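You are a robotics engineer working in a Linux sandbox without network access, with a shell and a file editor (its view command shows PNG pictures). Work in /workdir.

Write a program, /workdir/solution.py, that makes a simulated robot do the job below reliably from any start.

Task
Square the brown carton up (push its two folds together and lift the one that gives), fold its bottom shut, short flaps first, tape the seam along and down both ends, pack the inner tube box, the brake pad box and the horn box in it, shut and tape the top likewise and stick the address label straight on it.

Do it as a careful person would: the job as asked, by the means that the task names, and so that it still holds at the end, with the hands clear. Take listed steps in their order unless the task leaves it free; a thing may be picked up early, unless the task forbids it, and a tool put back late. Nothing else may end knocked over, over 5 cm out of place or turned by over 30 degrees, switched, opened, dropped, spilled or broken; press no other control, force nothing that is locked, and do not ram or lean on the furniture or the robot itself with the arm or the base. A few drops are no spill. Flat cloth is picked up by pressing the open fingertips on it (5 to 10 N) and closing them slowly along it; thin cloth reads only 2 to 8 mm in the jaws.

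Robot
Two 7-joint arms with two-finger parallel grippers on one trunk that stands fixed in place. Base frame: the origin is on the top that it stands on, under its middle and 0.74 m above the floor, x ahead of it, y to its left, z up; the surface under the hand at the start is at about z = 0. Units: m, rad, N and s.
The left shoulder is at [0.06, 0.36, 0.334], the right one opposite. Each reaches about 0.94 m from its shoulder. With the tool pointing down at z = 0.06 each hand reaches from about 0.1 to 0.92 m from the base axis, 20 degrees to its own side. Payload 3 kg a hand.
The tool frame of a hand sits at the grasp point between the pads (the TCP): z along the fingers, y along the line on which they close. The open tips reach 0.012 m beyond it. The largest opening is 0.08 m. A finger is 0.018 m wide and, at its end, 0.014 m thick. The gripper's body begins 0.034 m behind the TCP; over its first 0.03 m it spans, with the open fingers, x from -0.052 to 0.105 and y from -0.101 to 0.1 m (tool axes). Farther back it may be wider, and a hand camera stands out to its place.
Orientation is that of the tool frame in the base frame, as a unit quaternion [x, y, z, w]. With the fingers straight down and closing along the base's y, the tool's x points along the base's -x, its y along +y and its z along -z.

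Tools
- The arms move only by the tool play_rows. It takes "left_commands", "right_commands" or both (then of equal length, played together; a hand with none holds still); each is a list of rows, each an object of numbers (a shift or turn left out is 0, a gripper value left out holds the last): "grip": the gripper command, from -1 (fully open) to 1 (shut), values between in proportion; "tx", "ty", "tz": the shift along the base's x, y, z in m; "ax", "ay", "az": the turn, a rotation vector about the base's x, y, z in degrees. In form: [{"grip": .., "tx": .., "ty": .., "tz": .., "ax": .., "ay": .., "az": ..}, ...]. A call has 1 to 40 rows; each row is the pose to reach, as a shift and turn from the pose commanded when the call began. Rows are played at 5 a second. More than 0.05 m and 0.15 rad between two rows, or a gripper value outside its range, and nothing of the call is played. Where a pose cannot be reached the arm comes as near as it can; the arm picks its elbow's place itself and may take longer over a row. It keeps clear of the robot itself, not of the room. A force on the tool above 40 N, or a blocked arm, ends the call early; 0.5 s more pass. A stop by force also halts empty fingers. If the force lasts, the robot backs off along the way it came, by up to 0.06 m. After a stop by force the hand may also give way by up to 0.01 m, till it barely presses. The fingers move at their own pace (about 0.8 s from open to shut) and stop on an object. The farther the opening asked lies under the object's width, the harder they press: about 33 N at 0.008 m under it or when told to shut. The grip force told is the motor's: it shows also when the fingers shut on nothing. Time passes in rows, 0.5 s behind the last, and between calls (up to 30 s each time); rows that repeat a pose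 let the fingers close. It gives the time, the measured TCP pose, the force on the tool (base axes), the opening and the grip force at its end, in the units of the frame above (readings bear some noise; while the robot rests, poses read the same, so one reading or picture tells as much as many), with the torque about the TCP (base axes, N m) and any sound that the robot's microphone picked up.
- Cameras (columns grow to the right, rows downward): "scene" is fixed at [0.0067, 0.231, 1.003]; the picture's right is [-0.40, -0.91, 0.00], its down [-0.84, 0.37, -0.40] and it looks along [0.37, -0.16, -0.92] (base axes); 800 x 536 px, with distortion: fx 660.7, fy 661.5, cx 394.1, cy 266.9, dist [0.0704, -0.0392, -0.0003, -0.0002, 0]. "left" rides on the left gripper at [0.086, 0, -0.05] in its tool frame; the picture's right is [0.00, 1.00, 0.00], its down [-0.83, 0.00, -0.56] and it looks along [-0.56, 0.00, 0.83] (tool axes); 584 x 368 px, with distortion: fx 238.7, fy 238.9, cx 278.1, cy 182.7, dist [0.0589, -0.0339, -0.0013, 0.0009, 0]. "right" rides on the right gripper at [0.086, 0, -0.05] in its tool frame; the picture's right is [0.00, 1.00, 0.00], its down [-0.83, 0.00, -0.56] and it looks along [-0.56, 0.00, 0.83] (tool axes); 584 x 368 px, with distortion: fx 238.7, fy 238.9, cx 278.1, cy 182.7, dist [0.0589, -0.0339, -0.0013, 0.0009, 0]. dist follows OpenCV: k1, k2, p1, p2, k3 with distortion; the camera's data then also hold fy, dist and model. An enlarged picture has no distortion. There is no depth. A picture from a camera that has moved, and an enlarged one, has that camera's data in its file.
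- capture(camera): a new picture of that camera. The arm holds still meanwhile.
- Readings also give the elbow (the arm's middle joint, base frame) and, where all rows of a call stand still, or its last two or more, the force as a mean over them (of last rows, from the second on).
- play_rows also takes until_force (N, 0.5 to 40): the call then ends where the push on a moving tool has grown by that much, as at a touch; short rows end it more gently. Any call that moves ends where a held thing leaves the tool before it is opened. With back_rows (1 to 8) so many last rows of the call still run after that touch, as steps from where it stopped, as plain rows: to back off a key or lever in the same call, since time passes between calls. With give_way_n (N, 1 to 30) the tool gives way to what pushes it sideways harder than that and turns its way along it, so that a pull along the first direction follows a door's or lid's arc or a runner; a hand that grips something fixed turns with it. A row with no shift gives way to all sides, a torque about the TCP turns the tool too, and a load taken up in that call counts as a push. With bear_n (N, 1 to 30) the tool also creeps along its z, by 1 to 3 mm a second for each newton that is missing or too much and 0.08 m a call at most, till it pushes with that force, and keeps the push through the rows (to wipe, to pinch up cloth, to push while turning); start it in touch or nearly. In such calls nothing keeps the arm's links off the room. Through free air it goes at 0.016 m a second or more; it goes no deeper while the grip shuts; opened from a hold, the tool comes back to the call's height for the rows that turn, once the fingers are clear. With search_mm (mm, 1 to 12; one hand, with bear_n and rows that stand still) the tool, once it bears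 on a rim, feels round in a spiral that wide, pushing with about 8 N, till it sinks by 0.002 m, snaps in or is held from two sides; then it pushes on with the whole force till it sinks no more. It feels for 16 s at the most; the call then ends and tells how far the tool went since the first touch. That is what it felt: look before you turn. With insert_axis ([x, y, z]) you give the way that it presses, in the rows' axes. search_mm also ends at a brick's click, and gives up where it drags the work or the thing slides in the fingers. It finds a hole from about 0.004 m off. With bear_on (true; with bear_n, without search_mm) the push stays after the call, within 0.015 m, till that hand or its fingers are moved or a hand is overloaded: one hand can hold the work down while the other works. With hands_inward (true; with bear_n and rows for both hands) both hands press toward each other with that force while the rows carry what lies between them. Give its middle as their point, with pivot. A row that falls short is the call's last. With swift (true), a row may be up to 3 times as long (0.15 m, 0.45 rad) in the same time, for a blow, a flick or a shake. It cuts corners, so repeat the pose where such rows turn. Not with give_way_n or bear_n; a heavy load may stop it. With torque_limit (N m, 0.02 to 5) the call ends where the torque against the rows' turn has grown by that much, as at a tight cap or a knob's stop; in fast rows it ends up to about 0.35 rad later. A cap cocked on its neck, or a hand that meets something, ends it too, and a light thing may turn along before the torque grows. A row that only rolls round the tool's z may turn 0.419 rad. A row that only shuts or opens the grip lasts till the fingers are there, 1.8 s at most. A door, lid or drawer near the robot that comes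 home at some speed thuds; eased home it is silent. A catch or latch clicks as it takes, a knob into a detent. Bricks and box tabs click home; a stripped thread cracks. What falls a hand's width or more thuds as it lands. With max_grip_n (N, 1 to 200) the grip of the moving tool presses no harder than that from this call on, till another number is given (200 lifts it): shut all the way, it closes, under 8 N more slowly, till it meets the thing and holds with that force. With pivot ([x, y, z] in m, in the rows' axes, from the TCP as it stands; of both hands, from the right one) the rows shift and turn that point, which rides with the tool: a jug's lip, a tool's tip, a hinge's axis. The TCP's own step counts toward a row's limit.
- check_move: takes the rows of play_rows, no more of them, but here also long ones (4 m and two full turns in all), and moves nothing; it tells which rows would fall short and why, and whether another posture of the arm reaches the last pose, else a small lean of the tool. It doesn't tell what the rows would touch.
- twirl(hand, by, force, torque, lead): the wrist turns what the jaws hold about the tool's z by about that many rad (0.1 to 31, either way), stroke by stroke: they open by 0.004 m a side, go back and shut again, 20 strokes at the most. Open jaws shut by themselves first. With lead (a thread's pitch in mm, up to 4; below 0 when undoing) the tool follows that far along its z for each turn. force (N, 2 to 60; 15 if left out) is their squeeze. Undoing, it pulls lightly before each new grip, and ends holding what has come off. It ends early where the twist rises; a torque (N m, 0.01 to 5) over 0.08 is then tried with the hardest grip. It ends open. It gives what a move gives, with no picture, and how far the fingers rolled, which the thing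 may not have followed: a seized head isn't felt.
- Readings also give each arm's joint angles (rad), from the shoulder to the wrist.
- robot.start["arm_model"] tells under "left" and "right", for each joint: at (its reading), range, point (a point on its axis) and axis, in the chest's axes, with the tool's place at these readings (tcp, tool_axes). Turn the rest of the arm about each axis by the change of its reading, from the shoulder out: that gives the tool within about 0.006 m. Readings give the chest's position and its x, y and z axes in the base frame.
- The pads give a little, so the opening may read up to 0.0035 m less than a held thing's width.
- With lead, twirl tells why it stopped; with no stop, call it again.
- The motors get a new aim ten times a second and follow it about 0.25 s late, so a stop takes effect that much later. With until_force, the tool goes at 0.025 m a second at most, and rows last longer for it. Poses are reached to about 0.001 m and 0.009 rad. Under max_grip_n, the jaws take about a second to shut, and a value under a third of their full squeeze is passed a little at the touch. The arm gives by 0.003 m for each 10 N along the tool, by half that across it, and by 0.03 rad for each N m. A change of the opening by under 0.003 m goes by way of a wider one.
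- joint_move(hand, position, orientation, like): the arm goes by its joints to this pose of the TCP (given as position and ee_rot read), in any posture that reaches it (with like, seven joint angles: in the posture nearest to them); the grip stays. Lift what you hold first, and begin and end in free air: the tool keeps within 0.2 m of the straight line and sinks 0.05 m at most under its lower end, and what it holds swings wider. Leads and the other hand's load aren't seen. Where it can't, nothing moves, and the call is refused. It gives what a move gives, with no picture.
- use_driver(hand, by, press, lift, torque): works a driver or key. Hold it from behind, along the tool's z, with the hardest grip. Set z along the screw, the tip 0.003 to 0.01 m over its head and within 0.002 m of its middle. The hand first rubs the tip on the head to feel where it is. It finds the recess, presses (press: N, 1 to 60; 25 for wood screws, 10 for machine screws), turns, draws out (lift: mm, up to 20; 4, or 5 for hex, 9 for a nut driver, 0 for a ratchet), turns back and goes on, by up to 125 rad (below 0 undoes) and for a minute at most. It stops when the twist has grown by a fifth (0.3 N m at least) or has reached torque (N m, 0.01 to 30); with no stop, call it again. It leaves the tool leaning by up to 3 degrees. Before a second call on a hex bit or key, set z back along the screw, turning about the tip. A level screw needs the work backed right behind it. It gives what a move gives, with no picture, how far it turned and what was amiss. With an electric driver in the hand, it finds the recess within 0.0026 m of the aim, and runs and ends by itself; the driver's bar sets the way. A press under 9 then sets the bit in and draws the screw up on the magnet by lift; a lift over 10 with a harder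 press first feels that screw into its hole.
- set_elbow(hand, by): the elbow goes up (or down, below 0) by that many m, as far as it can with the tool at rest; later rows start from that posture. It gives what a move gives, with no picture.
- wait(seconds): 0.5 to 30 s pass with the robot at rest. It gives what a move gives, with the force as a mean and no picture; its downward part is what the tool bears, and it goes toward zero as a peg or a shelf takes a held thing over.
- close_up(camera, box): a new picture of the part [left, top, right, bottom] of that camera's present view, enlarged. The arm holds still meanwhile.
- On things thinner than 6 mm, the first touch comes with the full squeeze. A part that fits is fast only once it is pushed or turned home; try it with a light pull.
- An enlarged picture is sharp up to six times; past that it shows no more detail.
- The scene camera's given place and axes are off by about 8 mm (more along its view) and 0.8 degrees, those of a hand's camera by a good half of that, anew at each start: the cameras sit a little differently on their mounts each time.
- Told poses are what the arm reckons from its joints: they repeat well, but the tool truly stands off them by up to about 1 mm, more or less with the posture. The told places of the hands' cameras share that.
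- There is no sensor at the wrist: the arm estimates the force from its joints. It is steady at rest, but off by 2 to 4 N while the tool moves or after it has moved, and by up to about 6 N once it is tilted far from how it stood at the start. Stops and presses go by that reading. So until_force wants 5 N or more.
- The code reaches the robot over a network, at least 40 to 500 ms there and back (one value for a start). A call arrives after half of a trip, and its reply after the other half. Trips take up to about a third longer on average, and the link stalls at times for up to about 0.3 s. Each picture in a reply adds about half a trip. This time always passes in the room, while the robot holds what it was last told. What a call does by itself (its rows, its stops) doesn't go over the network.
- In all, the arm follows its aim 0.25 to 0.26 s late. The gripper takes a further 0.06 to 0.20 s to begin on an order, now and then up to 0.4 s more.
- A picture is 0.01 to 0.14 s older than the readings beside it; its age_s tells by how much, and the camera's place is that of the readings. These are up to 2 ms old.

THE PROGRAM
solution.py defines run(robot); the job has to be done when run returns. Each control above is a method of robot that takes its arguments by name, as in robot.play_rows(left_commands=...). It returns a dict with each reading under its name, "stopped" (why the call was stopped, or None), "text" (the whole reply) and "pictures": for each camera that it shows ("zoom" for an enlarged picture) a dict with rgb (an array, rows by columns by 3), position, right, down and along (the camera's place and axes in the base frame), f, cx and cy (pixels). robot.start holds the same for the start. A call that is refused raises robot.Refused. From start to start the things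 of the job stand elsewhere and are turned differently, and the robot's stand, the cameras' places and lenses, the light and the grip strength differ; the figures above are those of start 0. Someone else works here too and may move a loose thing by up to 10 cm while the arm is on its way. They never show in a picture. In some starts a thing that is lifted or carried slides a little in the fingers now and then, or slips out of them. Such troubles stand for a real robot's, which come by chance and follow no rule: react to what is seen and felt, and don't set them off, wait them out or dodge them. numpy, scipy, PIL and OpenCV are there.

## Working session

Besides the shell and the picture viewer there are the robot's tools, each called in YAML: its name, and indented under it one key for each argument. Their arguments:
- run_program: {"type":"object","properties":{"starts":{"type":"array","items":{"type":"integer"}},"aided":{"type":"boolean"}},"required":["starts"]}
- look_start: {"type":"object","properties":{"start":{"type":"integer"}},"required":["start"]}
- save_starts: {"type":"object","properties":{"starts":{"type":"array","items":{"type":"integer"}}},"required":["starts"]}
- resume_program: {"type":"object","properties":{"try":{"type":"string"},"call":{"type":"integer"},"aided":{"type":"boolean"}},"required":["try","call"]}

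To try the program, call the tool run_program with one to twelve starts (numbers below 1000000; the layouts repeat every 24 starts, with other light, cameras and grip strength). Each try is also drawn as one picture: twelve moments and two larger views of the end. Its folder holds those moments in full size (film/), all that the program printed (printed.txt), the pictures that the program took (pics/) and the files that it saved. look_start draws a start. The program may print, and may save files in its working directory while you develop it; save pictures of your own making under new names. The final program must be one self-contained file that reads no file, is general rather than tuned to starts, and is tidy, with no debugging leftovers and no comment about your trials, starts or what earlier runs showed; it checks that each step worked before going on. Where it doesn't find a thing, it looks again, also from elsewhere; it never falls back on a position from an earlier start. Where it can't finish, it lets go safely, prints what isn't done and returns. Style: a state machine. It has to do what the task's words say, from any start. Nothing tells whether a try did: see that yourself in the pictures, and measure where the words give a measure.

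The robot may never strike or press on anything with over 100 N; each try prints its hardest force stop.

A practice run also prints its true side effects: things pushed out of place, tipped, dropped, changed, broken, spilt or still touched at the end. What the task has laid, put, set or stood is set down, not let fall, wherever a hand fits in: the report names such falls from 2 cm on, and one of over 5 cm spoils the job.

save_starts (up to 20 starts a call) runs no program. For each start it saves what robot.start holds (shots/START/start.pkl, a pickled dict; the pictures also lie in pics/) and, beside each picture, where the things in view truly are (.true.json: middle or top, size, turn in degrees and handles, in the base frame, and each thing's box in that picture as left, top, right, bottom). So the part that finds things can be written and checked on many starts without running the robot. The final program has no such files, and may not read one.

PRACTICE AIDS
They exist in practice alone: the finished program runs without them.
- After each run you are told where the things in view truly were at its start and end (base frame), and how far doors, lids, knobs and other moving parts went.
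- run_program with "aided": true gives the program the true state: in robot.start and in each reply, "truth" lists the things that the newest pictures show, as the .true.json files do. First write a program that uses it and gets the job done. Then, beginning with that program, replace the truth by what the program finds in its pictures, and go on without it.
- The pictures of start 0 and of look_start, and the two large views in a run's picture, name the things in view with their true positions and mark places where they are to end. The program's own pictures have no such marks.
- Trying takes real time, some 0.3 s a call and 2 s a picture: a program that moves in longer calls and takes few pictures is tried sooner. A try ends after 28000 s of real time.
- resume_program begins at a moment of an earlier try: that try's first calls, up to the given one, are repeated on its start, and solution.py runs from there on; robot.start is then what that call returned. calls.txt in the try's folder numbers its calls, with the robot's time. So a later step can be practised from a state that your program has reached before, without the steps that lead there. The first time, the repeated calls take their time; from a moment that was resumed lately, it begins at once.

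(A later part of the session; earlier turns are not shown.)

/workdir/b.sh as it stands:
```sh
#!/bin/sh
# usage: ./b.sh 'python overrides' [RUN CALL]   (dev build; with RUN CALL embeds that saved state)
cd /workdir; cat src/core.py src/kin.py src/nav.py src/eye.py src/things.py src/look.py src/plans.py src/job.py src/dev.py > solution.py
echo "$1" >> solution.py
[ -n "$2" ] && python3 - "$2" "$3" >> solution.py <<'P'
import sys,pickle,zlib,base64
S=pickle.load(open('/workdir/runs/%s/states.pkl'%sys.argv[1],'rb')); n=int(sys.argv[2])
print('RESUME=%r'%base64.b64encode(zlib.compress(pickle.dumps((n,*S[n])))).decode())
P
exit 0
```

run_program:
  starts: [120,121,122,123,124,125,126,127,128,129,130,131]
  aided: false

```text
start 120: the program ran to its end; ended at 1560 s after 745 calls; force stops 0; side effects: none; picture: runs/069_start120/film.png
truly, at the start (base frame, m): brown carton middle [0.3, 0.043, 0.002], turned -80.0 degrees; inner tube box middle [0.253, 0.3, 0.025], turned 164.0 degrees; brown carton inside top [0.256, 0.035, 0.084], turned -80.0 degrees; brake pad box middle [0.31, 0.409, 0.015], turned 62.0 degrees; horn box middle [0.419, 0.382, 0.023], turned -165.0 degrees; address label middle [0.425, 0.265, 0.075], turned -91.0 degrees; carton leaflet middle [0.626, -0.042, 0.133], turned -92.0 degrees; label feeder middle [0.451, 0.265, 0.038], turned -91.0 degrees; brown carton front top flap middle [0.39, 0.059, 0.002], turned to 0.0 degrees (shut 90.0, open 0.0); brown carton left top flap middle [0.38, 0.093, 0.008], turned to 0.0 degrees (shut 90.0, open 0.0); brown carton back top flap middle [0.418, -0.098, 0.011], turned to 0.0 degrees (shut 90.0, open 0.0); brown carton left wall middle [0.294, 0.078, 0.008], turned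 to 2.0 degrees (shut 90.0, open 0.0); brown carton back wall middle [0.329, -0.114, 0.011], turned to 178.0 degrees (shut 90.0, open 0.0)
truly, at the end (base frame, m): brown carton middle [0.335, 0.003, 0.052], turned -90.0 degrees; address label middle [0.293, 0.004, 0.105], turned 0.0 degrees
truly, parts that move: brown carton front top flap turns from 90 (shut) to 0 (open) degrees: 0 at the start, -103.4 to 90.3 on the way, 90.2 at the end; brown carton left top flap turns from 90 (shut) to 0 (open) degrees: 0 at the start, -115.5 to 113.8 on the way, 89.9 at the end; brown carton back top flap turns from 90 (shut) to 0 (open) degrees: 0 at the start, -104.3 to 90.3 on the way, 90.2 at the end; brown carton left wall turns from 90 (shut) to 0 (open) degrees: 2 at the start, 2 to 133.9 on the way, 87.6 at the end; brown carton back wall turns from 90 (shut) to 0 (open) degrees: 178 at the start, 46.1 to 178 on the way, 92.4 at the end; brown carton right wall turns from 90 (shut) to 0 (open) degrees: 2 at the start, 2 to 88.5 on the way, 87.6 at the end; brown carton back bottom flap turns from 90 (shut) to 0 (open) degrees: 0 at the start, -102.8 to 90.3 on the way, 90 at the end; brown carton front bottom flap turns from 90 (shut) to 0 (open) degrees: 0 at the start, -102.5 to 90.3 on the way, 90 at the end

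start 121: the program ran to its end; ended at 1752 s after 773 calls; force stops 0; side effects: none; picture: runs/069_start121/film.png
truly, at the start (base frame, m): brown carton middle [0.321, 0.049, 0.002], turned -82.0 degrees; inner tube box middle [0.195, 0.264, 0.025], turned 113.0 degrees; brown carton inside top [0.277, 0.042, 0.084], turned -82.0 degrees; brake pad box middle [0.259, 0.423, 0.015], turned -81.0 degrees; horn box middle [0.365, 0.388, 0.023], turned -123.0 degrees; address label middle [0.511, 0.208, 0.075], turned -72.0 degrees; carton leaflet middle [0.601, -0.149, 0.133], turned -87.0 degrees; red tape gun middle [0.312, -0.344, 0.029], turned -20.0 degrees; brown carton right top flap middle [0.436, -0.132, 0.005], turned to -0.0 degrees (shut 90.0, open 0.0); brown carton back top flap middle [0.434, -0.096, 0.011], turned to 0.0 degrees (shut 90.0, open 0.0); brown carton back wall middle [0.344, -0.109, 0.011], turned to 178.0 degrees (shut 90.0, open 0.0); label feeder middle [0.535, 0.216, 0.038], turned -72.0 degrees
truly, at the end (base frame, m): brown carton middle [0.346, 0.005, 0.052], turned -90.0 degrees; address label middle [0.306, -0.003, 0.105], turned 180.0 degrees
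truly, parts that move: brown carton right top flap turns from 90 (shut) to 0 (open) degrees: -0 at the start, -120.4 to 114.2 on the way, 89.9 at the end; brown carton back top flap turns from 90 (shut) to 0 (open) degrees: 0 at the start, -104.7 to 90.3 on the way, 90.1 at the end; brown carton back wall turns from 90 (shut) to 0 (open) degrees: 178 at the start, 46 to 178 on the way, 92.4 at the end; brown carton right wall turns from 90 (shut) to 0 (open) degrees: 2 at the start, 2 to 88.9 on the way, 87.6 at the end; brown carton right bottom flap turns from 90 (shut) to 0 (open) degrees: -0 at the start, -0 to 120.5 on the way, 89.7 at the end; brown carton back bottom flap turns from 90 (shut) to 0 (open) degrees: 0 at the start, -102.7 to 90.3 on the way, 90 at the end; brown carton front top flap turns from 90 (shut) to 0 (open) degrees: 0 at the start, -102.7 to 90.3 on the way, 90.2 at the end; brown carton left top flap turns from 90 (shut) to 0 (open) degrees: 0 at the start, -115.2 to 113.2 on the way, 89.9 at the end

start 122: the program ran to its end; ended at 1533 s after 687 calls; force stops 0; side effects: none; picture: runs/069_start122/film.png
truly, at the start (base frame, m): brown carton middle [0.301, 0.02, 0.002], turned -88.0 degrees; inner tube box middle [0.181, 0.215, 0.025], turned -145.0 degrees; brown carton inside top [0.257, 0.019, 0.084], turned -88.0 degrees; brake pad box middle [0.281, 0.458, 0.015], turned -141.0 degrees; horn box middle [0.319, 0.302, 0.023], turned -7.0 degrees; address label middle [0.489, 0.215, 0.075], turned -77.0 degrees; carton leaflet middle [0.636, -0.092, 0.133], turned -91.0 degrees; label feeder middle [0.514, 0.22, 0.038], turned -77.0 degrees; brown carton left top flap middle [0.388, 0.058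, 0.008], turned to 0.0 degrees (shut 90.0, open 0.0); brown carton front top flap middle [0.392, 0.023, 0.002], turned to 0.0 degrees (shut 90.0, open 0.0); brown carton back top flap middle [0.397, -0.137, 0.011], turned to 0.0 degrees (shut 90.0, open 0.0); brown carton left wall middle [0.3, 0.055, 0.008], turned to 2.0 degrees (shut 90.0, open 0.0); brown carton back wall middle [0.306, -0.14, 0.011], turned to 178.0 degrees (shut 90.0, open 0.0); brown carton left bottom flap middle [0.213, 0.053, 0.008], turned to 0.0 degrees (shut 90.0, open 0.0)
truly, at the end (base frame, m): brown carton middle [0.345, 0.005, 0.052], turned -90.0 degrees; address label middle [0.305, -0.005, 0.105], turned -180.0 degrees
truly, parts that move: brown carton left top flap turns from 90 (shut) to 0 (open) degrees: 0 at the start, -114.8 to 112.2 on the way, 89.9 at the end; brown carton front top flap turns from 90 (shut) to 0 (open) degrees: 0 at the start, -103.8 to 90.3 on the way, 90.2 at the end; brown carton back top flap turns from 90 (shut) to 0 (open) degrees: 0 at the start, -104.6 to 90.3 on the way, 90.2 at the end; brown carton left wall turns from 90 (shut) to 0 (open) degrees: 2 at the start, 2 to 133.9 on the way, 87.6 at the end; brown carton back wall turns from 90 (shut) to 0 (open) degrees: 178 at the start, 46.1 to 178 on the way, 92.4 at the end; brown carton left bottom flap turns from 90 (shut) to 0 (open) degrees: 0 at the start, 0 to 123 on the way, 89.7 at the end; brown carton back bottom flap turns from 90 (shut) to 0 (open) degrees: 0 at the start, -102.6 to 90.3 on the way, 90 at the end; brown carton front bottom flap turns from 90 (shut) to 0 (open) degrees: 0 at the start, -103.7 to 90.3 on the way, 90 at the end

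start 123: the program ran to its end; ended at 1555 s after 697 calls; force stops 0; side effects: none; picture: runs/069_start123/film.png
truly, at the start (base frame, m): brown carton middle [0.301, 0.057, 0.002], turned -88.0 degrees; inner tube box middle [0.275, 0.291, 0.025], turned 77.0 degrees; brown carton inside top [0.256, 0.055, 0.084], turned -88.0 degrees; brake pad box middle [0.27, 0.434, 0.015], turned 58.0 degrees; horn box middle [0.419, 0.413, 0.023], turned -41.0 degrees; address label middle [0.463, 0.234, 0.075], turned -89.0 degrees; label feeder middle [0.489, 0.235, 0.038], turned -89.0 degrees; carton leaflet middle [0.609, -0.172, 0.133], turned -89.0 degrees; brown carton left top flap middle [0.387, 0.095, 0.008], turned to 0.0 degrees (shut 90.0, open 0.0); brown carton front top flap middle [0.392, 0.06, 0.002], turned to 0.0 degrees (shut 90.0, open 0.0); brown carton back top flap middle [0.398, -0.099, 0.011], turned to 0.0 degrees (shut 90.0, open 0.0); brown carton left wall middle [0.299, 0.092, 0.008], turned to 2.0 degrees (shut 90.0, open 0.0); brown carton back wall middle [0.307, -0.103, 0.011], turned to 178.0 degrees (shut 90.0, open 0.0)
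truly, at the end (base frame, m): brown carton middle [0.361, 0.003, 0.052], turned -90.0 degrees; address label middle [0.32, -0.005, 0.105], turned 180.0 degrees
truly, parts that move: brown carton left top flap turns from 90 (shut) to 0 (open) degrees: 0 at the start, -115.9 to 114 on the way, 89.9 at the end; brown carton front top flap turns from 90 (shut) to 0 (open) degrees: 0 at the start, -103.4 to 90.3 on the way, 90.2 at the end; brown carton back top flap turns from 90 (shut) to 0 (open) degrees: 0 at the start, -103.9 to 90.3 on the way, 90.2 at the end; brown carton left wall turns from 90 (shut) to 0 (open) degrees: 2 at the start, 2 to 133.8 on the way, 87.8 at the end; brown carton back wall turns from 90 (shut) to 0 (open) degrees: 178 at the start, 46.2 to 178 on the way, 92.2 at the end; brown carton right top flap turns from 90 (shut) to 0 (open) degrees: -0 at the start, -118.4 to 116.2 on the way, 89.9 at the end; brown carton back bottom flap turns from 90 (shut) to 0 (open) degrees: 0 at the start, -103.2 to 90.3 on the way, 90 at the end; brown carton front bottom flap turns from 90 (shut) to 0 (open) degrees: 0 at the start, -103 to 90.3 on the way, 90 at the end

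start 124: the program ran to its end; ended at 1437 s after 694 calls; force stops 0; side effects: none; picture: runs/069_start124/film.png
truly, at the start (base frame, m): brown carton middle [0.302, -0.127, 0.002], turned -96.0 degrees; brown carton inside top [0.258, -0.122, 0.084], turned -96.0 degrees; brake pad box middle [0.33, 0.363, 0.015], turned 130.0 degrees; horn box middle [0.336, 0.226, 0.023], turned 101.0 degrees; address label middle [0.454, 0.222, 0.075], turned -63.0 degrees; carton leaflet middle [0.637, -0.193, 0.133], turned -91.0 degrees; label feeder middle [0.477, 0.234, 0.038], turned -63.0 degrees; brown carton front top flap middle [0.393, -0.137, 0.002], turned to 0.0 degrees (shut 90.0, open 0.0); brown carton left top flap middle [0.393, -0.102, 0.008], turned to 0.0 degrees (shut 90.0, open 0.0); brown carton back top flap middle [0.375, -0.296, 0.011], turned to 0.0 degrees (shut 90.0, open 0.0); brown carton left wall middle [0.306, -0.092, 0.008], turned to 2.0 degrees (shut 90.0, open 0.0); brown carton back wall middle [0.284, -0.286, 0.011], turned to 178.0 degrees (shut 90.0, open 0.0)
truly, at the end (base frame, m): brown carton middle [0.359, 0.004, 0.052], turned -91.0 degrees; address label middle [0.318, 0.004, 0.105], turned 179.0 degrees; red tape gun middle [0.345, -0.475, 0.029], turned -17.0 degrees
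truly, parts that move: brown carton front top flap turns from 90 (shut) to 0 (open) degrees: 0 at the start, -102.9 to 90.3 on the way, 90.2 at the end; brown carton left top flap turns from 90 (shut) to 0 (open) degrees: 0 at the start, -117.4 to 115 on the way, 89.9 at the end; brown carton back top flap turns from 90 (shut) to 0 (open) degrees: 0 at the start, -104.9 to 90.3 on the way, 90.2 at the end; brown carton left wall turns from 90 (shut) to 0 (open) degrees: 2 at the start, 2 to 133.8 on the way, 87.7 at the end; brown carton back wall turns from 90 (shut) to 0 (open) degrees: 178 at the start, 46.2 to 178 on the way, 92.3 at the end; brown carton back bottom flap turns from 90 (shut) to 0 (open) degrees: 0 at the start, -102.5 to 90.3 on the way, 90 at the end; brown carton left bottom flap turns from 90 (shut) to 0 (open) degrees: 0 at the start, 0 to 122.7 on the way, 89.7 at the end; brown carton front bottom flap turns from 90 (shut) to 0 (open) degrees: 0 at the start, -103.5 to 90.3 on the way, 90 at the end

start 125: the program ran to its end; ended at 1911 s after 845 calls; force stops 0; side effects: none; picture: runs/069_start125/film.png
truly, at the start (base frame, m): brown carton middle [0.291, 0.122, 0.002], turned -79.0 degrees; inner tube box middle [0.24, 0.324, 0.025], turned 150.0 degrees; brown carton inside top [0.247, 0.114, 0.084], turned -79.0 degrees; brake pad box middle [0.348, 0.327, 0.015], turned -76.0 degrees; horn box middle [0.428, 0.47, 0.023], turned 77.0 degrees; address label middle [0.441, 0.33, 0.075], turned -98.0 degrees; carton leaflet middle [0.575, -0.06, 0.133], turned -91.0 degrees; label feeder middle [0.466, 0.326, 0.038], turned -98.0 degrees; brown carton back top flap middle [0.411, -0.017, 0.011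], turned to 0.0 degrees (shut 90.0, open 0.0); brown carton front top flap middle [0.38, 0.14, 0.002], turned to 0.0 degrees (shut 90.0, open 0.0); brown carton left top flap middle [0.37, 0.174, 0.008], turned to 0.0 degrees (shut 90.0, open 0.0); brown carton back wall middle [0.322, -0.035, 0.011], turned to 178.0 degrees (shut 90.0, open 0.0); brown carton left wall middle [0.284, 0.157, 0.008], turned to 2.0 degrees (shut 90.0, open 0.0); brown carton left bottom flap middle [0.198, 0.14, 0.008], turned to 0.0 degrees (shut 90.0, open 0.0)
truly, at the end (base frame, m): brown carton middle [0.371, 0.039, 0.052], turned -90.0 degrees; address label middle [0.331, 0.033, 0.105], turned 1.0 degrees; label feeder middle [0.466, 0.326, 0.038], turned -98.0 degrees
truly, parts that move: brown carton back top flap turns from 90 (shut) to 0 (open) degrees: 0 at the start, -104 to 90.3 on the way, 90.2 at the end; brown carton front top flap turns from 90 (shut) to 0 (open) degrees: 0 at the start, -103.1 to 90.3 on the way, 90.2 at the end; brown carton left top flap turns from 90 (shut) to 0 (open) degrees: 0 at the start, -115.5 to 111.7 on the way, 89.9 at the end; brown carton back wall turns from 90 (shut) to 0 (open) degrees: 178 at the start, 46 to 178 on the way, 92 at the end; brown carton left wall turns from 90 (shut) to 0 (open) degrees: 2 at the start, 2 to 134 on the way, 88 at the end; brown carton left bottom flap turns from 90 (shut) to 0 (open) degrees: 0 at the start, 0 to 122.8 on the way, 89.7 at the end; brown carton right top flap turns from 90 (shut) to 0 (open) degrees: -0 at the start, -118.7 to 115.2 on the way, 89.9 at the end; brown carton right wall turns from 90 (shut) to 0 (open) degrees: 2 at the start, 2 to 88.8 on the way, 88 at the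 end

start 126: the program ran to its end; ended at 1679 s after 813 calls; force stops 0; side effects: none; picture: runs/069_start126/film.png
truly, at the start (base frame, m): brown carton middle [0.251, 0.003, 0.002], turned -105.0 degrees; inner tube box middle [0.26, 0.239, 0.025], turned 161.0 degrees; brown carton inside top [0.208, 0.015, 0.084], turned -105.0 degrees; brake pad box middle [0.363, 0.412, 0.015], turned -118.0 degrees; horn box middle [0.228, 0.341, 0.023], turned -3.0 degrees; address label middle [0.378, 0.245, 0.075], turned -90.0 degrees; carton leaflet middle [0.636, -0.12, 0.133], turned -90.0 degrees; label feeder middle [0.404, 0.245, 0.038], turned -90.0 degrees; brown carton left top flap middle [0.345, 0.014, 0.008], turned to 0.0 degrees (shut 90.0, open 0.0); brown carton front top flap middle [0.34, -0.02, 0.002], turned to 0.0 degrees (shut 90.0, open 0.0); brown carton left wall middle [0.261, 0.037, 0.008], turned to 2.0 degrees (shut 90.0, open 0.0)
truly, at the end (base frame, m): brown carton middle [0.333, 0.003, 0.052], turned -90.0 degrees; address label middle [0.29, 0.004, 0.105], turned 0.0 degrees
truly, parts that move: brown carton left top flap turns from 90 (shut) to 0 (open) degrees: 0 at the start, -106.3 to 111.3 on the way, 89.9 at the end; brown carton front top flap turns from 90 (shut) to 0 (open) degrees: 0 at the start, -103 to 90.3 on the way, 90.2 at the end; brown carton left wall turns from 90 (shut) to 0 (open) degrees: 2 at the start, 2 to 134 on the way, 87.7 at the end; brown carton right top flap turns from 90 (shut) to 0 (open) degrees: -0 at the start, -121.1 to 116.6 on the way, 89.9 at the end; brown carton back top flap turns from 90 (shut) to 0 (open) degrees: 0 at the start, -104.7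 to 90.3 on the way, 90.2 at the end; brown carton right wall turns from 90 (shut) to 0 (open) degrees: 2 at the start, 2 to 134 on the way, 87.7 at the end; brown carton back wall turns from 90 (shut) to 0 (open) degrees: 178 at the start, 46 to 178 on the way, 92.3 at the end; brown carton back bottom flap turns from 90 (shut) to 0 (open) degrees: 0 at the start, -102.5 to 90.3 on the way, 90 at the end
pack: stopped (left hand): the held thing left the tool; the commanded pose is now the measured one
pack: stopped (right hand): the held thing left the tool; the commanded pose is now the measured one

start 127: the program ran to its end; ended at 1789 s after 777 calls; force stops 0; side effects: none; picture: runs/069_start127/film.png
truly, at the start (base frame, m): brown carton middle [0.301, 0.015, 0.002], turned -71.0 degrees; inner tube box middle [0.198, 0.25, 0.025], turned 152.0 degrees; brown carton inside top [0.259, 0.0, 0.084], turned -71.0 degrees; brake pad box middle [0.255, 0.413, 0.015], turned 88.0 degrees; horn box middle [0.332, 0.244, 0.023], turned 73.0 degrees; address label middle [0.507, 0.202, 0.075], turned -74.0 degrees; carton leaflet middle [0.625, -0.106, 0.133], turned -84.0 degrees; brown carton back top flap middle [0.439, -0.107, 0.011], turned to 0.0 degrees (shut 90.0, open 0.0); brown carton front top flap middle [0.388, 0.044, 0.002], turned to 0.0 degrees (shut 90.0, open 0.0); brown carton back wall middle [0.353, -0.137, 0.011], turned to 178.0 degrees (shut 90.0, open 0.0); brown carton left top flap middle [0.373, 0.076, 0.008], turned to 0.0 degrees (shut 90.0, open 0.0); label feeder middle [0.532, 0.209, 0.038], turned -74.0 degrees; brown carton left wall middle [0.29, 0.048, 0.008], turned to 2.0 degrees (shut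 90.0, open 0.0); brown carton back bottom flap middle [0.266, -0.166, 0.011], turned to 0.0 degrees (shut 90.0, open 0.0); brown carton front bottom flap middle [0.215, -0.015, 0.002], turned to 0.0 degrees (shut 90.0, open 0.0); brown carton left bottom flap middle [0.207, 0.02, 0.008], turned to 0.0 degrees (shut 90.0, open 0.0)
truly, at the end (base frame, m): brown carton middle [0.358, 0.006, 0.052], turned -90.0 degrees; address label middle [0.317, -0.001, 0.105], turned 180.0 degrees; red tape gun middle [0.326, -0.402, 0.029], turned 4.0 degrees
truly, parts that move: brown carton back top flap turns from 90 (shut) to 0 (open) degrees: 0 at the start, -104.8 to 90.3 on the way, 90.2 at the end; brown carton front top flap turns from 90 (shut) to 0 (open) degrees: 0 at the start, -103.3 to 90.3 on the way, 90.2 at the end; brown carton back wall turns from 90 (shut) to 0 (open) degrees: 178 at the start, 45.7 to 178 on the way, 92.4 at the end; brown carton left top flap turns from 90 (shut) to 0 (open) degrees: 0 at the start, -117.6 to 114.8 on the way, 89.9 at the end; brown carton left wall turns from 90 (shut) to 0 (open) degrees: 2 at the start, 2 to 134.3 on the way, 87.6 at the end; brown carton back bottom flap turns from 90 (shut) to 0 (open) degrees: 0 at the start, -103 to 90.3 on the way, 90 at the end; brown carton front bottom flap turns from 90 (shut) to 0 (open) degrees: 0 at the start, -103 to 90.3 on the way, 90 at the end; brown carton left bottom flap turns from 90 (shut) to 0 (open) degrees: 0 at the start, 0 to 123.9 on the way, 89.7 at the end
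make_room: stopped in row 7 (left hand): the held thing left the tool; the commanded pose is now the measured one

start 128: the program ran to its end; ended at 367 s after 165 calls; force stops 0; side effects: none; picture: runs/069_start128/film.png
truly, at the start (base frame, m): brown carton middle [0.249, 0.019, 0.002], turned -67.0 degrees; inner tube box middle [0.426, 0.428, 0.025], turned -132.0 degrees; brown carton inside top [0.208, 0.001, 0.084], turned -67.0 degrees; brake pad box middle [0.339, 0.255, 0.015], turned 108.0 degrees; horn box middle [0.196, 0.266, 0.023], turned 44.0 degrees; address label middle [0.454, 0.256, 0.075], turned -96.0 degrees; carton leaflet middle [0.631, -0.044, 0.133], turned -89.0 degrees; brown carton back top flap middle [0.396, -0.092, 0.011], turned to 0.0 degrees (shut 90.0, open 0.0); brown carton right top flap middle [0.406, -0.126, 0.005], turned to -0.0 degrees (shut 90.0, open 0.0); brown carton front top flap middle [0.333, 0.055, 0.002], turned to 0.0 degrees (shut 90.0, open 0.0); brown carton left top flap middle [0.315, 0.086, 0.008], turned to 0.0 degrees (shut 90.0, open 0.0); label feeder middle [0.48, 0.254, 0.038], turned -96.0 degrees; brown carton back wall middle [0.312, -0.128, 0.011], turned to 178.0 degrees (shut 90.0, open 0.0); brown carton right wall middle [0.326, -0.16, 0.005], turned to 2.0 degrees (shut 90.0, open 0.0); brown carton left wall middle [0.235, 0.051, 0.008], turned to 2.0 degrees (shut 90.0, open 0.0); brown carton back bottom flap middle [0.228, -0.164, 0.011], turned to 0.0 degrees (shut 90.0, open 0.0)
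truly, at the end (base frame, m): inner tube box middle [0.426, 0.428, 0.025], turned -132.0 degrees; brown carton inside top [0.208, 0.001, 0.084], turned -67.0 degrees; brake pad box middle [0.339, 0.255, 0.015], turned 108.0 degrees; horn box middle [0.196, 0.266, 0.023], turned 44.0 degrees; address label middle [0.454, 0.256, 0.075], turned -96.0 degrees; brown carton back wall middle [0.312, -0.128, 0.011], turned to 178.0 degrees (shut 90.0, open 0.0); brown carton right wall middle [0.326, -0.16, 0.005], turned to 2.0 degrees (shut 90.0, open 0.0); brown carton back top flap middle [0.396, -0.092, 0.011], turned to 0.0 degrees (shut 90.0, open 0.0); brown carton back bottom flap middle [0.228, -0.164, 0.011], turned to 0.0 degrees (shut 90.0, open 0.0); brown carton right top flap middle [0.406, -0.126, 0.005], turned to -0.0 degrees (shut 90.0, open 0.0); brown carton right bottom flap middle [0.245, -0.195, 0.005], turned to -0.0 degrees (shut 90.0, open 0.0); brown carton front top flap middle [0.333, 0.055, 0.002], turned to 0.0 degrees (shut 90.0, open 0.0); brown carton left wall middle [0.235, 0.051, 0.008], turned to 2.0 degrees (shut 90.0, open 0.0); brown carton front bottom flap middle [0.165, -0.017, 0.002], turned to 0.0 degrees (shut 90.0, open 0.0); brown carton left top flap middle [0.315, 0.086, 0.008], turned to 0.0 degrees (shut 90.0, open 0.0); brown carton left bottom flap middle [0.154, 0.017, 0.008], turned to 0.0 degrees (shut 90.0, open 0.0)
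truly, parts that move: brown carton back top flap turns from 90 (shut) to 0 (open) degrees: 0 at the start, 0 to 0 on the way, 0 at the end; brown carton right top flap turns from 90 (shut) to 0 (open) degrees: -0 at the start, -0 to -0 on the way, -0 at the end; brown carton front top flap turns from 90 (shut) to 0 (open) degrees: 0 at the start, 0 to 0 on the way, 0 at the end; brown carton left top flap turns from 90 (shut) to 0 (open) degrees: 0 at the start, 0 to 0 on the way, 0 at the end; brown carton back wall turns from 90 (shut) to 0 (open) degrees: 178 at the start, 178 to 178 on the way, 178 at the end; brown carton right wall turns from 90 (shut) to 0 (open) degrees: 2 at the start, 2 to 2 on the way, 2 at the end; brown carton left wall turns from 90 (shut) to 0 (open) degrees: 2 at the start, 2 to 2 on the way, 2 at the end; brown carton back bottom flap turns from 90 (shut) to 0 (open) degrees: 0 at the start, 0 to 0 on the way, 0 at the end
make_room: stopped in row 9 (left hand): the force on the tool changed by as much as was asked; the commanded pose now lies on the row's line, as far along as the tool got
make_room: stopped in row 9 (left hand): the force on the tool changed by as much as was asked; the commanded pose now lies on the row's line, as far along as the tool got
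make_room: stopped in row 9 (left hand): the force on the tool changed by as much as was asked; the commanded pose now lies on the row's line, as far along as the tool got
make_room: stopped in row 9 (left hand): the force on the tool changed by as much as was asked; the commanded pose now lies on the row's line, as far along as the tool got
make_room: stopped in row 9 (left hand): the force on the tool changed by as much as was asked; the commanded pose now lies on the row's line, as far along as the tool got
Not done: the step make_room and those after it.

start 129: the program ran to its end; ended at 1574 s after 749 calls; force stops 0; side effects: none; picture: runs/069_start129/film.png
truly, at the start (base frame, m): brown carton middle [0.274, 0.002, 0.002], turned -95.0 degrees; inner tube box middle [0.166, 0.228, 0.025], turned -87.0 degrees; brown carton inside top [0.23, 0.006, 0.084], turned -95.0 degrees; brake pad box middle [0.299, 0.239, 0.015], turned -68.0 degrees; horn box middle [0.369, 0.428, 0.023], turned 175.0 degrees; address label middle [0.469, 0.287, 0.075], turned -112.0 degrees; carton leaflet middle [0.593, -0.046, 0.133], turned -89.0 degrees; brown carton left top flap middle [0.364, 0.03, 0.008], turned to 0.0 degrees (shut 90.0, open 0.0); label feeder middle [0.493, 0.277, 0.038], turned -112.0 degrees; brown carton front top flap middle [0.365, -0.006, 0.002], turned to 0.0 degrees (shut 90.0, open 0.0); brown carton back top flap middle [0.352, -0.165, 0.011], turned to 0.0 degrees (shut 90.0, open 0.0); brown carton left wall middle [0.277, 0.037, 0.008], turned to 2.0 degrees (shut 90.0, open 0.0); brown carton back wall middle [0.261, -0.157, 0.011], turned to 178.0 degrees (shut 90.0, open 0.0)
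truly, at the end (base frame, m): brown carton middle [0.344, 0.007, 0.052], turned -89.0 degrees; address label middle [0.303, -0.003, 0.105], turned -179.0 degrees; red tape gun middle [0.386, -0.38, 0.029], turned 0.0 degrees
truly, parts that move: brown carton left top flap turns from 90 (shut) to 0 (open) degrees: 0 at the start, -116.4 to 115.1 on the way, 89.9 at the end; brown carton front top flap turns from 90 (shut) to 0 (open) degrees: 0 at the start, -102.8 to 90.3 on the way, 90.2 at the end; brown carton back top flap turns from 90 (shut) to 0 (open) degrees: 0 at the start, -104.3 to 90.3 on the way, 90.2 at the end; brown carton left wall turns from 90 (shut) to 0 (open) degrees: 2 at the start, 2 to 133.9 on the way, 87.8 at the end; brown carton back wall turns from 90 (shut) to 0 (open) degrees: 178 at the start, 46.1 to 178 on the way, 92.2 at the end; brown carton back bottom flap turns from 90 (shut) to 0 (open) degrees: 0 at the start, -102.7 to 90.3 on the way, 90 at the end; brown carton front bottom flap turns from 90 (shut) to 0 (open) degrees: 0 at the start, -104.1 to 90.3 on the way, 90 at the end; brown carton left bottom flap turns from 90 (shut) to 0 (open) degrees: 0 at the start, 0 to 123.3 on the way, 89.7 at the end
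tape: the gun has slipped out

start 130: the program ran to its end; ended at 1588 s after 700 calls; force stops 0; side effects: none; picture: runs/069_start130/film.png
truly, at the start (base frame, m): brown carton middle [0.275, 0.25, 0.002], turned -75.0 degrees; inner tube box middle [0.397, 0.621, 0.025], turned 35.0 degrees; brown carton inside top [0.232, 0.239, 0.084], turned -75.0 degrees; brake pad box middle [0.128, 0.59, 0.015], turned -128.0 degrees; horn box middle [0.249, 0.434, 0.023], turned -35.0 degrees; address label middle [0.48, 0.462, 0.075], turned -103.0 degrees; carton leaflet middle [0.602, 0.119, 0.133], turned -96.0 degrees; brown carton back top flap middle [0.405, 0.119, 0.011], turned to 0.0 degrees (shut 90.0, open 0.0); brown carton back wall middle [0.317, 0.096, 0.011], turned to 178.0 degrees (shut 90.0, open 0.0); brown carton front top flap middle [0.364, 0.274, 0.002], turned to 0.0 degrees (shut 90.0, open 0.0); red tape gun middle [0.371, -0.185, 0.029], turned 1.0 degrees; brown carton left top flap middle [0.351, 0.307, 0.008], turned to 0.0 degrees (shut 90.0, open 0.0)
truly, at the end (base frame, m): brown carton middle [0.357, -0.003, 0.052], turned -91.0 degrees; address label middle [0.315, -0.008, 0.105], turned 179.0 degrees; label feeder middle [0.505, 0.456, 0.038], turned -103.0 degrees
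truly, parts that move: brown carton back top flap turns from 90 (shut) to 0 (open) degrees: 0 at the start, -104.8 to 90.3 on the way, 90.2 at the end; brown carton back wall turns from 90 (shut) to 0 (open) degrees: 178 at the start, 45.6 to 178 on the way, 92.4 at the end; brown carton front top flap turns from 90 (shut) to 0 (open) degrees: 0 at the start, -103.9 to 90.3 on the way, 90.2 at the end; brown carton left top flap turns from 90 (shut) to 0 (open) degrees: 0 at the start, -113.7 to 112.6 on the way, 89.9 at the end; brown carton right wall turns from 90 (shut) to 0 (open) degrees: 2 at the start, 2 to 89.3 on the way, 87.6 at the end; brown carton right top flap turns from 90 (shut) to 0 (open) degrees: -0 at the start, -122 to 115.9 on the way, 89.9 at the end; brown carton right bottom flap turns from 90 (shut) to 0 (open) degrees: -0 at the start, -0 to 123 on the way, 89.7 at the end; brown carton back bottom flap turns from 90 (shut) to 0 (open) degrees: 0 at the start, -102.3 to 90.3 on the way, 90 at the end

start 131: the program ran to its end; ended at 1937 s after 852 calls; force stops 0; side effects: none; picture: runs/069_start131/film.png
truly, at the start (base frame, m): brown carton middle [0.221, 0.217, 0.002], turned -106.0 degrees; inner tube box middle [0.224, 0.443, 0.025], turned -64.0 degrees; brown carton inside top [0.178, 0.229, 0.084], turned -106.0 degrees; brake pad box middle [0.403, 0.58, 0.015], turned -33.0 degrees; horn box middle [0.352, 0.445, 0.023], turned 123.0 degrees; address label middle [0.489, 0.432, 0.075], turned -89.0 degrees; carton leaflet middle [0.585, 0.028, 0.133], turned -101.0 degrees; label feeder middle [0.515, 0.432, 0.038], turned -89.0 degrees; brown carton back top flap middle [0.266, 0.038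, 0.011], turned to 0.0 degrees (shut 90.0, open 0.0); brown carton right top flap middle [0.252, 0.005, 0.005], turned to -0.0 degrees (shut 90.0, open 0.0); brown carton left top flap middle [0.315, 0.227, 0.008], turned to 0.0 degrees (shut 90.0, open 0.0); brown carton left wall middle [0.231, 0.251, 0.008], turned to 2.0 degrees (shut 90.0, open 0.0); red tape gun middle [0.246, -0.181, 0.029], turned -17.0 degrees; brown carton front top flap middle [0.309, 0.192, 0.002], turned to 0.0 degrees (shut 90.0, open 0.0); brown carton left bottom flap middle [0.146, 0.274, 0.008], turned to 0.0 degrees (shut 90.0, open 0.0); brown carton back wall middle [0.178, 0.063, 0.011], turned to 178.0 degrees (shut 90.0, open 0.0)
truly, at the end (base frame, m): brown carton middle [0.371, 0.086, 0.052], turned -90.0 degrees; address label middle [0.329, 0.078, 0.105], turned -180.0 degrees; label feeder middle [0.515, 0.432, 0.038], turned -89.0 degrees
truly, parts that move: brown carton back top flap turns from 90 (shut) to 0 (open) degrees: 0 at the start, -105.6 to 90.3 on the way, 90.2 at the end; brown carton right top flap turns from 90 (shut) to 0 (open) degrees: -0 at the start, -116.8 to 113.4 on the way, 89.9 at the end; brown carton left top flap turns from 90 (shut) to 0 (open) degrees: 0 at the start, -117.3 to 114.9 on the way, 89.9 at the end; brown carton left wall turns from 90 (shut) to 0 (open) degrees: 2 at the start, 2 to 134.1 on the way, 87.9 at the end; brown carton front top flap turns from 90 (shut) to 0 (open) degrees: 0 at the start, -103.2 to 90.3 on the way, 90.2 at the end; brown carton left bottom flap turns from 90 (shut) to 0 (open) degrees: 0 at the start, 0 to 122.7 on the way, 89.7 at the end; brown carton back wall turns from 90 (shut)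 to 0 (open) degrees: 178 at the start, 45.9 to 178 on the way, 92.1 at the end; brown carton right wall turns from 90 (shut) to 0 (open) degrees: 2 at the start, 2 to 134.1 on the way, 87.9 at the end
```

```bash
cd /workdir/runs/069_start128; ls . film | head -40; ls pics | tail -12; grep -n "" calls.txt | sed -n 30,75p | cut -c1-330
```

```text
.:
calls.txt
film
film.png
pics
printed.txt
solution.py

film:
00_0s.png
01_19s.png
02_36s.png
03_69s.png
04_88s.png
05_109s.png
06_154s.png
07_188s.png
08_222s.png
09_273s.png
10_319s.png
11_367s.png
168_right.json
168_right.png
172_left.json
172_left.png
175_left.json
175_left.png
181_left.json
181_left.png
192_left.json
192_left.png
198_right.json
198_right.png
30:30 49.5 s wait
31:31 49.6 s capture
32:32 69.4 s joint_move
33:33 70.6 s wait
34:34 70.7 s capture
35:35 73.4 s joint_move
36:36 74.5 s wait
37:37 74.7 s capture
38:38 77.8 s joint_move
39:39 80.2 s joint_move
40:40 81.0 s play_rows
41:41 81.2 s check_move
42:42 82.3 s wait
43:43 82.5 s capture
44:44 87.5 s play_rows
45:45 88.5 s play_rows
46:46 89.3 s play_rows
47:47 91.9 s play_rows
48:48 95.1 s joint_move
49:49 96.2 s wait
50:50 96.4 s capture
51:51 99.2 s joint_move
52:52 101.6 s joint_move
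53:53 104.3 s joint_move
54:54 109.0 s joint_move
55:55 110.2 s wait
56:56 110.3 s capture
57:57 126.9 s joint_move
58:58 128.0 s wait
59:59 128.2 s capture
60:60 130.8 s joint_move
61:61 131.9 s wait
62:62 132.1 s capture
63:63 134.7 s joint_move
64:64 137.3 s joint_move
65:65 138.1 s play_rows
66:66 138.3 s check_move
67:67 139.4 s wait
68:68 139.6 s capture
69:69 144.7 s play_rows
70:70 145.5 s play_rows
71:71 146.4 s play_rows
72:72 148.8 s play_rows
73:73 153.8 s joint_move
74:74 157.0 s joint_move
75:75 158.1 s wait
```

View /workdir/runs/069_start128/film.png

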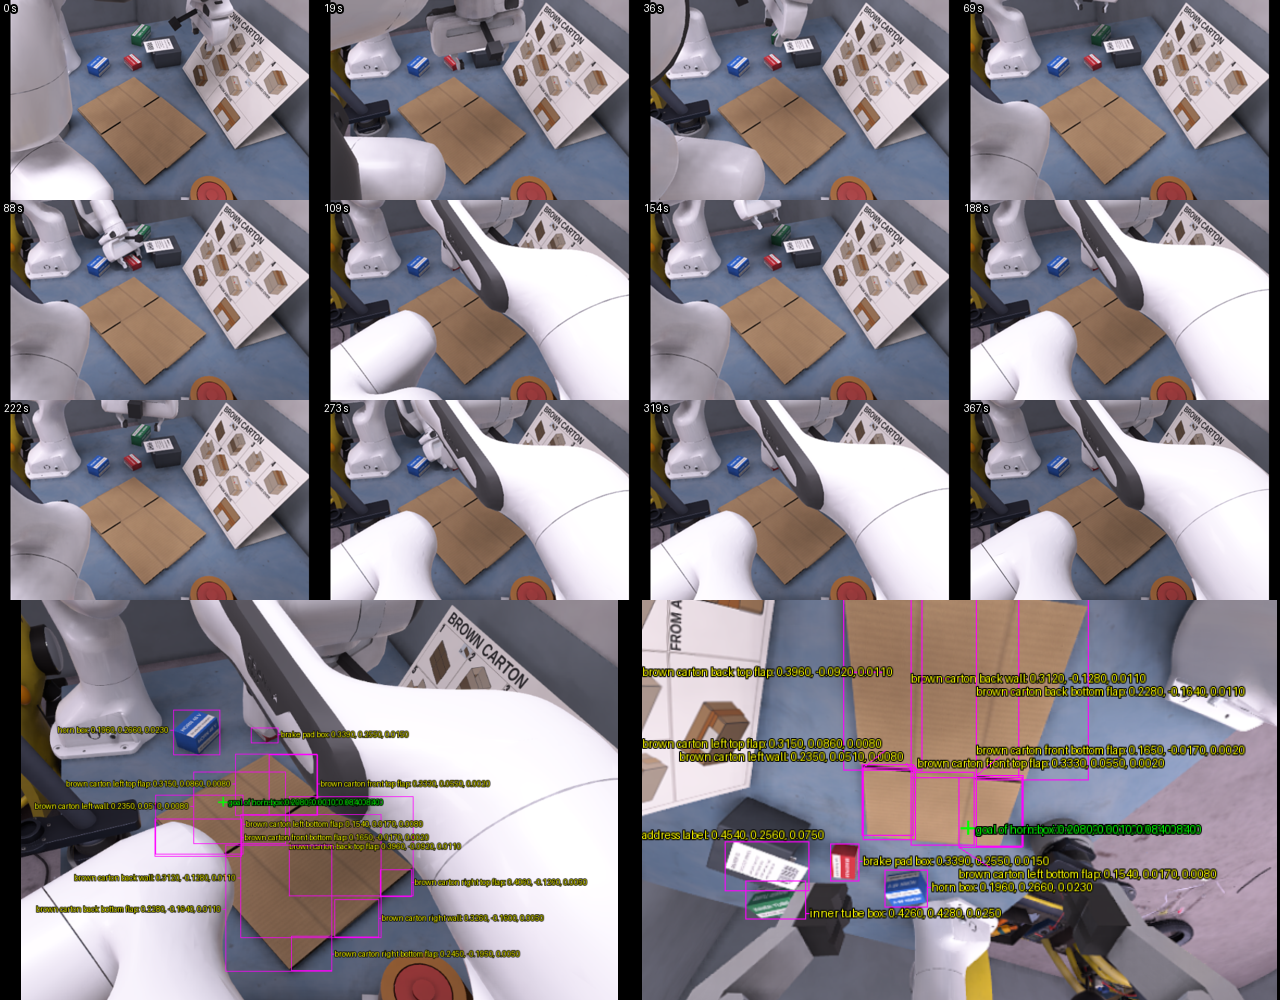

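```bash
cd /workdir; cat src/dev.py | head -120; ./b.sh 'QUIET=True;STOP="square";LOUD=("make_room",);ONCE=True'
```

```text
# ---- development only ----
import sys, pickle as _pk, traceback as _tb, base64 as _b64, zlib as _zl, time as _time, os as _os
np.set_printoptions(precision=0, suppress=True, linewidth=200)
RESUME=None; STOP=None; LOUD=(); QUIET=False
_print=print
def print(*a):
    if QUIET:
        with open('log.txt','a') as f: _print(*a,file=f)
    if not QUIET or str(a[0])[0].isalpha(): _print(' '.join(map(str,a))[:80] if QUIET else ' '.join(map(str,a)))
class Logged:
    def __init__(s,robot):
        s._r=robot; s.start=robot.start; s.Refused=robot.Refused; s.dry=getattr(type(robot),'dry_',False); s.n=0
        s.log=[('start',{},{k:v for k,v in robot.start.items() if k!='pictures'})]; s.T={t['name']:t for t in robot.start.get('truth',[])}
    def __getattr__(s,n):
        def call(**k):
            try: r=getattr(s._r,n)(**k)
            except s.Refused as e:
                ('no way there' in str(e) or print('  REFUSED',n,k.get('hand',''),str(e)[:70])); s.log.append(('refused',k,{})); raise
            s.n+=1; s.log.append((n,k,{q:v for q,v in r.items() if q!='pictures'}))
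            for t in r.get('truth',[]): s.T[t['name']]=dict(t,n=s.n)
            return r
        return call
def fit_carton(T):
    T={n[13:]:t for n,t in T.items() if n.startswith('brown carton')}
    al=[T[n]['now'] if n!='back wall' else 180-T[n]['now'] for n in ('left wall','right wall','back wall') if n in T]
    al=rad(np.mean(al)) if al else rad(88); d=vec(math.cos(al),0,math.sin(al)); o=vec(-d[2],0,d[0])
    W={'front':vec(0,0,0),'left':vec(-.115,0,.002)+.08*d+.002*o,'right':vec(.115,0,.002)+.08*d-.002*o,'back':vec(0,0,.004)+.16*d}
    A,B=[],[]; F=np.full((2,4),np.nan)
    for w,p in W.items():
        n='' if w=='front' else w+' wall'
        if n in T: A.append(p); B.append(T[n]['centre'])
        for e,s in (('top',1),('bottom',-1)):
            n='%s %s flap'%(w,e)
            if n in T: A.append(p+Y*s*(.051 if w in ('front','back') else .047)); B.append(T[n]['pivot']); F[int(s>0),('right','back','left','front').index(w)]=T[n]['now']
    A,B=np.array(A),np.array(B)
    if len(A)<3 or np.linalg.matrix_rank(A-A.mean(0),1e-3)<2: return None
    R=Rot.align_vectors(B-B.mean(0),A-A.mean(0))[0].as_matrix()
    return B.mean(0)-R@A.mean(0)+R@(vec(0,0,.002)+.08*d),R,math.degrees(al),F
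def why(a,total,index,plan,tracks,touching=(),instead=None,**k):
    blocks={n:b for n,b in {**a.blocks,**(instead or {})}.items() if b is not None}
    s='#%d %.0f'%(index,1e3*total)
    if total>=.0149: return s
    s+=(' apart %.0f arms %.0f'%(1e3*hands_apart(plan),1e3*arms_apart(tracks['left'],tracks['right'],a.load).min()) if len(plan)>1 else '')
    for hand,Q in tracks.items():
        room=clearances(hand,Q,blocks,None if len(plan)>1 or 'shared' in k else a.others(hand) if other(hand) in a.busy else balls(other(hand),PARKED,FINGER_BALLS)[:2],a.load[hand])
        n=min(room,key=lambda n:room[n].min()); hr=hand_room(dense(plan)[hand],blocks,touching); h=min(hr,key=hr.get)
        s+=' |%s %s %.0f@%d/%d'%(hand[0],n,1e3*room[n].min(),room[n].argmin(),len(Q))+(' %s %.0f'%(h[5:],1e3*hr[h]) if hr[h]<.006 else '')
    return s
TRUE={'gun':'red tape gun','label':'address label','stuck label':'address label','leaflet':'carton leaflet'}
VIEWS=[]; FINDS=[]; _vi=View.__init__
def _vrec(s,picture,camera,centres,radii):
    _vi(s,picture,camera,centres,radii); VIEWS.append((camera,np.float32(centres),np.float32(radii)))
View.__init__=_vrec
class Dev(Job):
    line=''; state=''
    def say(s,t): s.line+=' '+t
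    def flush(s):
        if s.line: print(s.line)
        s.line=''
    def choose(s,options,*a,**k):
        r=Job.choose(s,options,*a,**k)
        if sys._getframe(1).f_code.co_name=='approach': s.say('['+(why(s,r[0],options.index(r[1]),*r[1:],**k) if r[1] else 'no plan')+']')
        return r
    def playable(s,*a):
        r=Job.playable(s,*a); r or s.say('UNPLAYABLE '+str(s.robot.log[-1][2].get('text'))[:160]); return r
    def release(s,hand,grip):
        s.say('put%s'%(s.aim[hand].p[:2]*100)); Job.release(s,hand,grip)
    def grasp(s,hand,name,*k):
        s.say(hand[0]+'-'+name[:4]); Job.grasp(s,hand,name,*k); s.robot.dry or s.say('w%.1f'%(1e3*s.width(hand)))
    def cdesc(s,c):
        t='(%.0f,%.0f,%.0f a%.0f m%.2f)'%(*c.p[:2]*1e3,math.degrees(c.yaw)+90,c.corner,c.match)
        f=fit_carton({n:t for n,t in s.robot.T.items() if t.get('n',0)>=s.robot.n-8}) if not s.robot.dry else None
        if f:
            t+=' err(%.1f,%.1f,%.1f,%.1f a%.0f)'%(*(c.p-f[0])*1e3,math.degrees(rotvec(c.R@f[1].T)[2]),c.corner-f[2])
            if abs(c.R[2,1])>.5: t+=' fl%s/%s'%(c.flaps[c.end],f[3][c.end])
        elif abs(c.R[2,1])>.5 and not s.robot.dry: t+=' fl%s'%c.flaps[c.end]
        return ' '.join(t.replace('.]',']').replace('. ',' ').split())
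    def find(s,name,hands=HANDS,others=()):
        if s.robot.dry: s.views_of(name,hands); return s.things[name]
        i=len(VIEWS); rec=[s.state,name,freeze(s.things[name]),[freeze(o) for o in others],i]; FINDS.append(rec)
        try: t=Job.find(s,name,hands,others)
        finally: rec+=[len(VIEWS),dict(s.robot.T),s.robot.n]
        q=s.robot.T.get(TRUE.get(name,name))
        if name=='carton': s.say(s.cdesc(t))
        elif q: s.say('%s err(%.1f,%.1f,%.0f) m%.2f'%(name[:5],*1e3*(((t.at(-.1415,.0505,0) if name=='gun' else t.p)-q['centre'])@t.R)[:2],(math.degrees(t.yaw)-q['yaw']+90)%180-90,t.match))
        else: s.say('%s m%.2f'%(name[:5],t.match))
        return t
    def handle_width(s,hand):
        if s.robot.dry: return .0215
        w=Job.handle_width(s,hand)
        q=s.robot.T['red tape gun']; p=s.pose(hand); G=p.R@GRIP.R.T; o=p.p-G@GRIP.p; c=(q['centre']-o)@G; h=(q['handles'][0]-o)@G
        s.say('hw%.1f(x%.1f z%.1f a%.1f)'%(1e3*w,1e3*(c[0]+.1415),500*(c[2]+h[2]),math.degrees((h[2]-c[2])/.093))); return w
    def start_tape(s,grip,give):
        if not s.robot.dry: return Job.start_tape(s,grip,give)
        legs=tape_legs(s.carton,grip); s.go(right=sum([legs[k] for k in ('come','stick','climb','round','press','start')],[]),step=.008)
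    def taped(s,hand): return s.robot.dry or Job.taped(s,hand)
    def in_carton(s,name): return s.robot.dry or Job.in_carton(s,name)
    def find_stuck(s,guess):
        if s.robot.dry: return guess
        t=Job.find_stuck(s,guess); q=s.robot.T['address label']; c=s.carton
        s.say('stuck m%.2f err%s true(%.0f,%.0f,%.0f y%.0f t%s)'%(t.match,1e3*(t.p-q['centre']),*1e3*(q['centre']-c.top())@np.array([c.along,c.across,Z]).T,q['yaw']-math.degrees(c.yaw),q.get('tilt'))); return t
    def picture(s,hand): return None if s.robot.dry else Job.picture(s,hand)
    def confirm(s,name,hands):
        if not s.robot.dry: Job.confirm(s,name,hands)
    def survey_table(s):
        if not s.robot.dry: Job.survey_table(s); return s.say('ends%s'%(100*np.array(s.ends)))
        s.tour(SURVEY); s.blocks={}; T=s.robot.T
        for n,(m,*_) in SEARCH.items():
            q=T[TRUE.get(n,'brown carton' if n=='carton' else n)]; R=turn(Z,rad(q['yaw'])); p=vec(*q['centre'][:2],m.p[2])+R@{'carton':vec(.08,0,0),'gun':vec(.1415,-.0505,0)}.get(n,0*X); s.note(n,m.placed(p,R))
        e=max(s.things['leaflet'].p[1]+.58,max(s.things[n].p[1] for n in [*BOXES,'label'])+.08); s.ends=[e-1.2,e]
    def go(s,**how):
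        if s.robot.dry: s.robot._r.job=s
        try: Job.go(s,**how)
        finally:
            if s.state in LOUD and not s.robot.dry:
                t=' '.join('%s%s'%(h[0],s.force(h)) for h in HANDS if h in how); f=fit_carton({t['name']:t for t in s.reply.get('truth',[])})
                if f: t+=' c%s %.0f a%.0f %s'%(f[0]*1e3,math.degrees(math.atan2(f[1][1,0],f[1][0,0]))+90,f[2],f[3][int(f[1][2,1]>0)] if abs(f[1][2,1])>.5 else '')
                s.say('\n    '+' '.join(t.replace('.]',']').replace('. ',' ').split())+' '+str(s.reply.get('heard',''))[:20])
```

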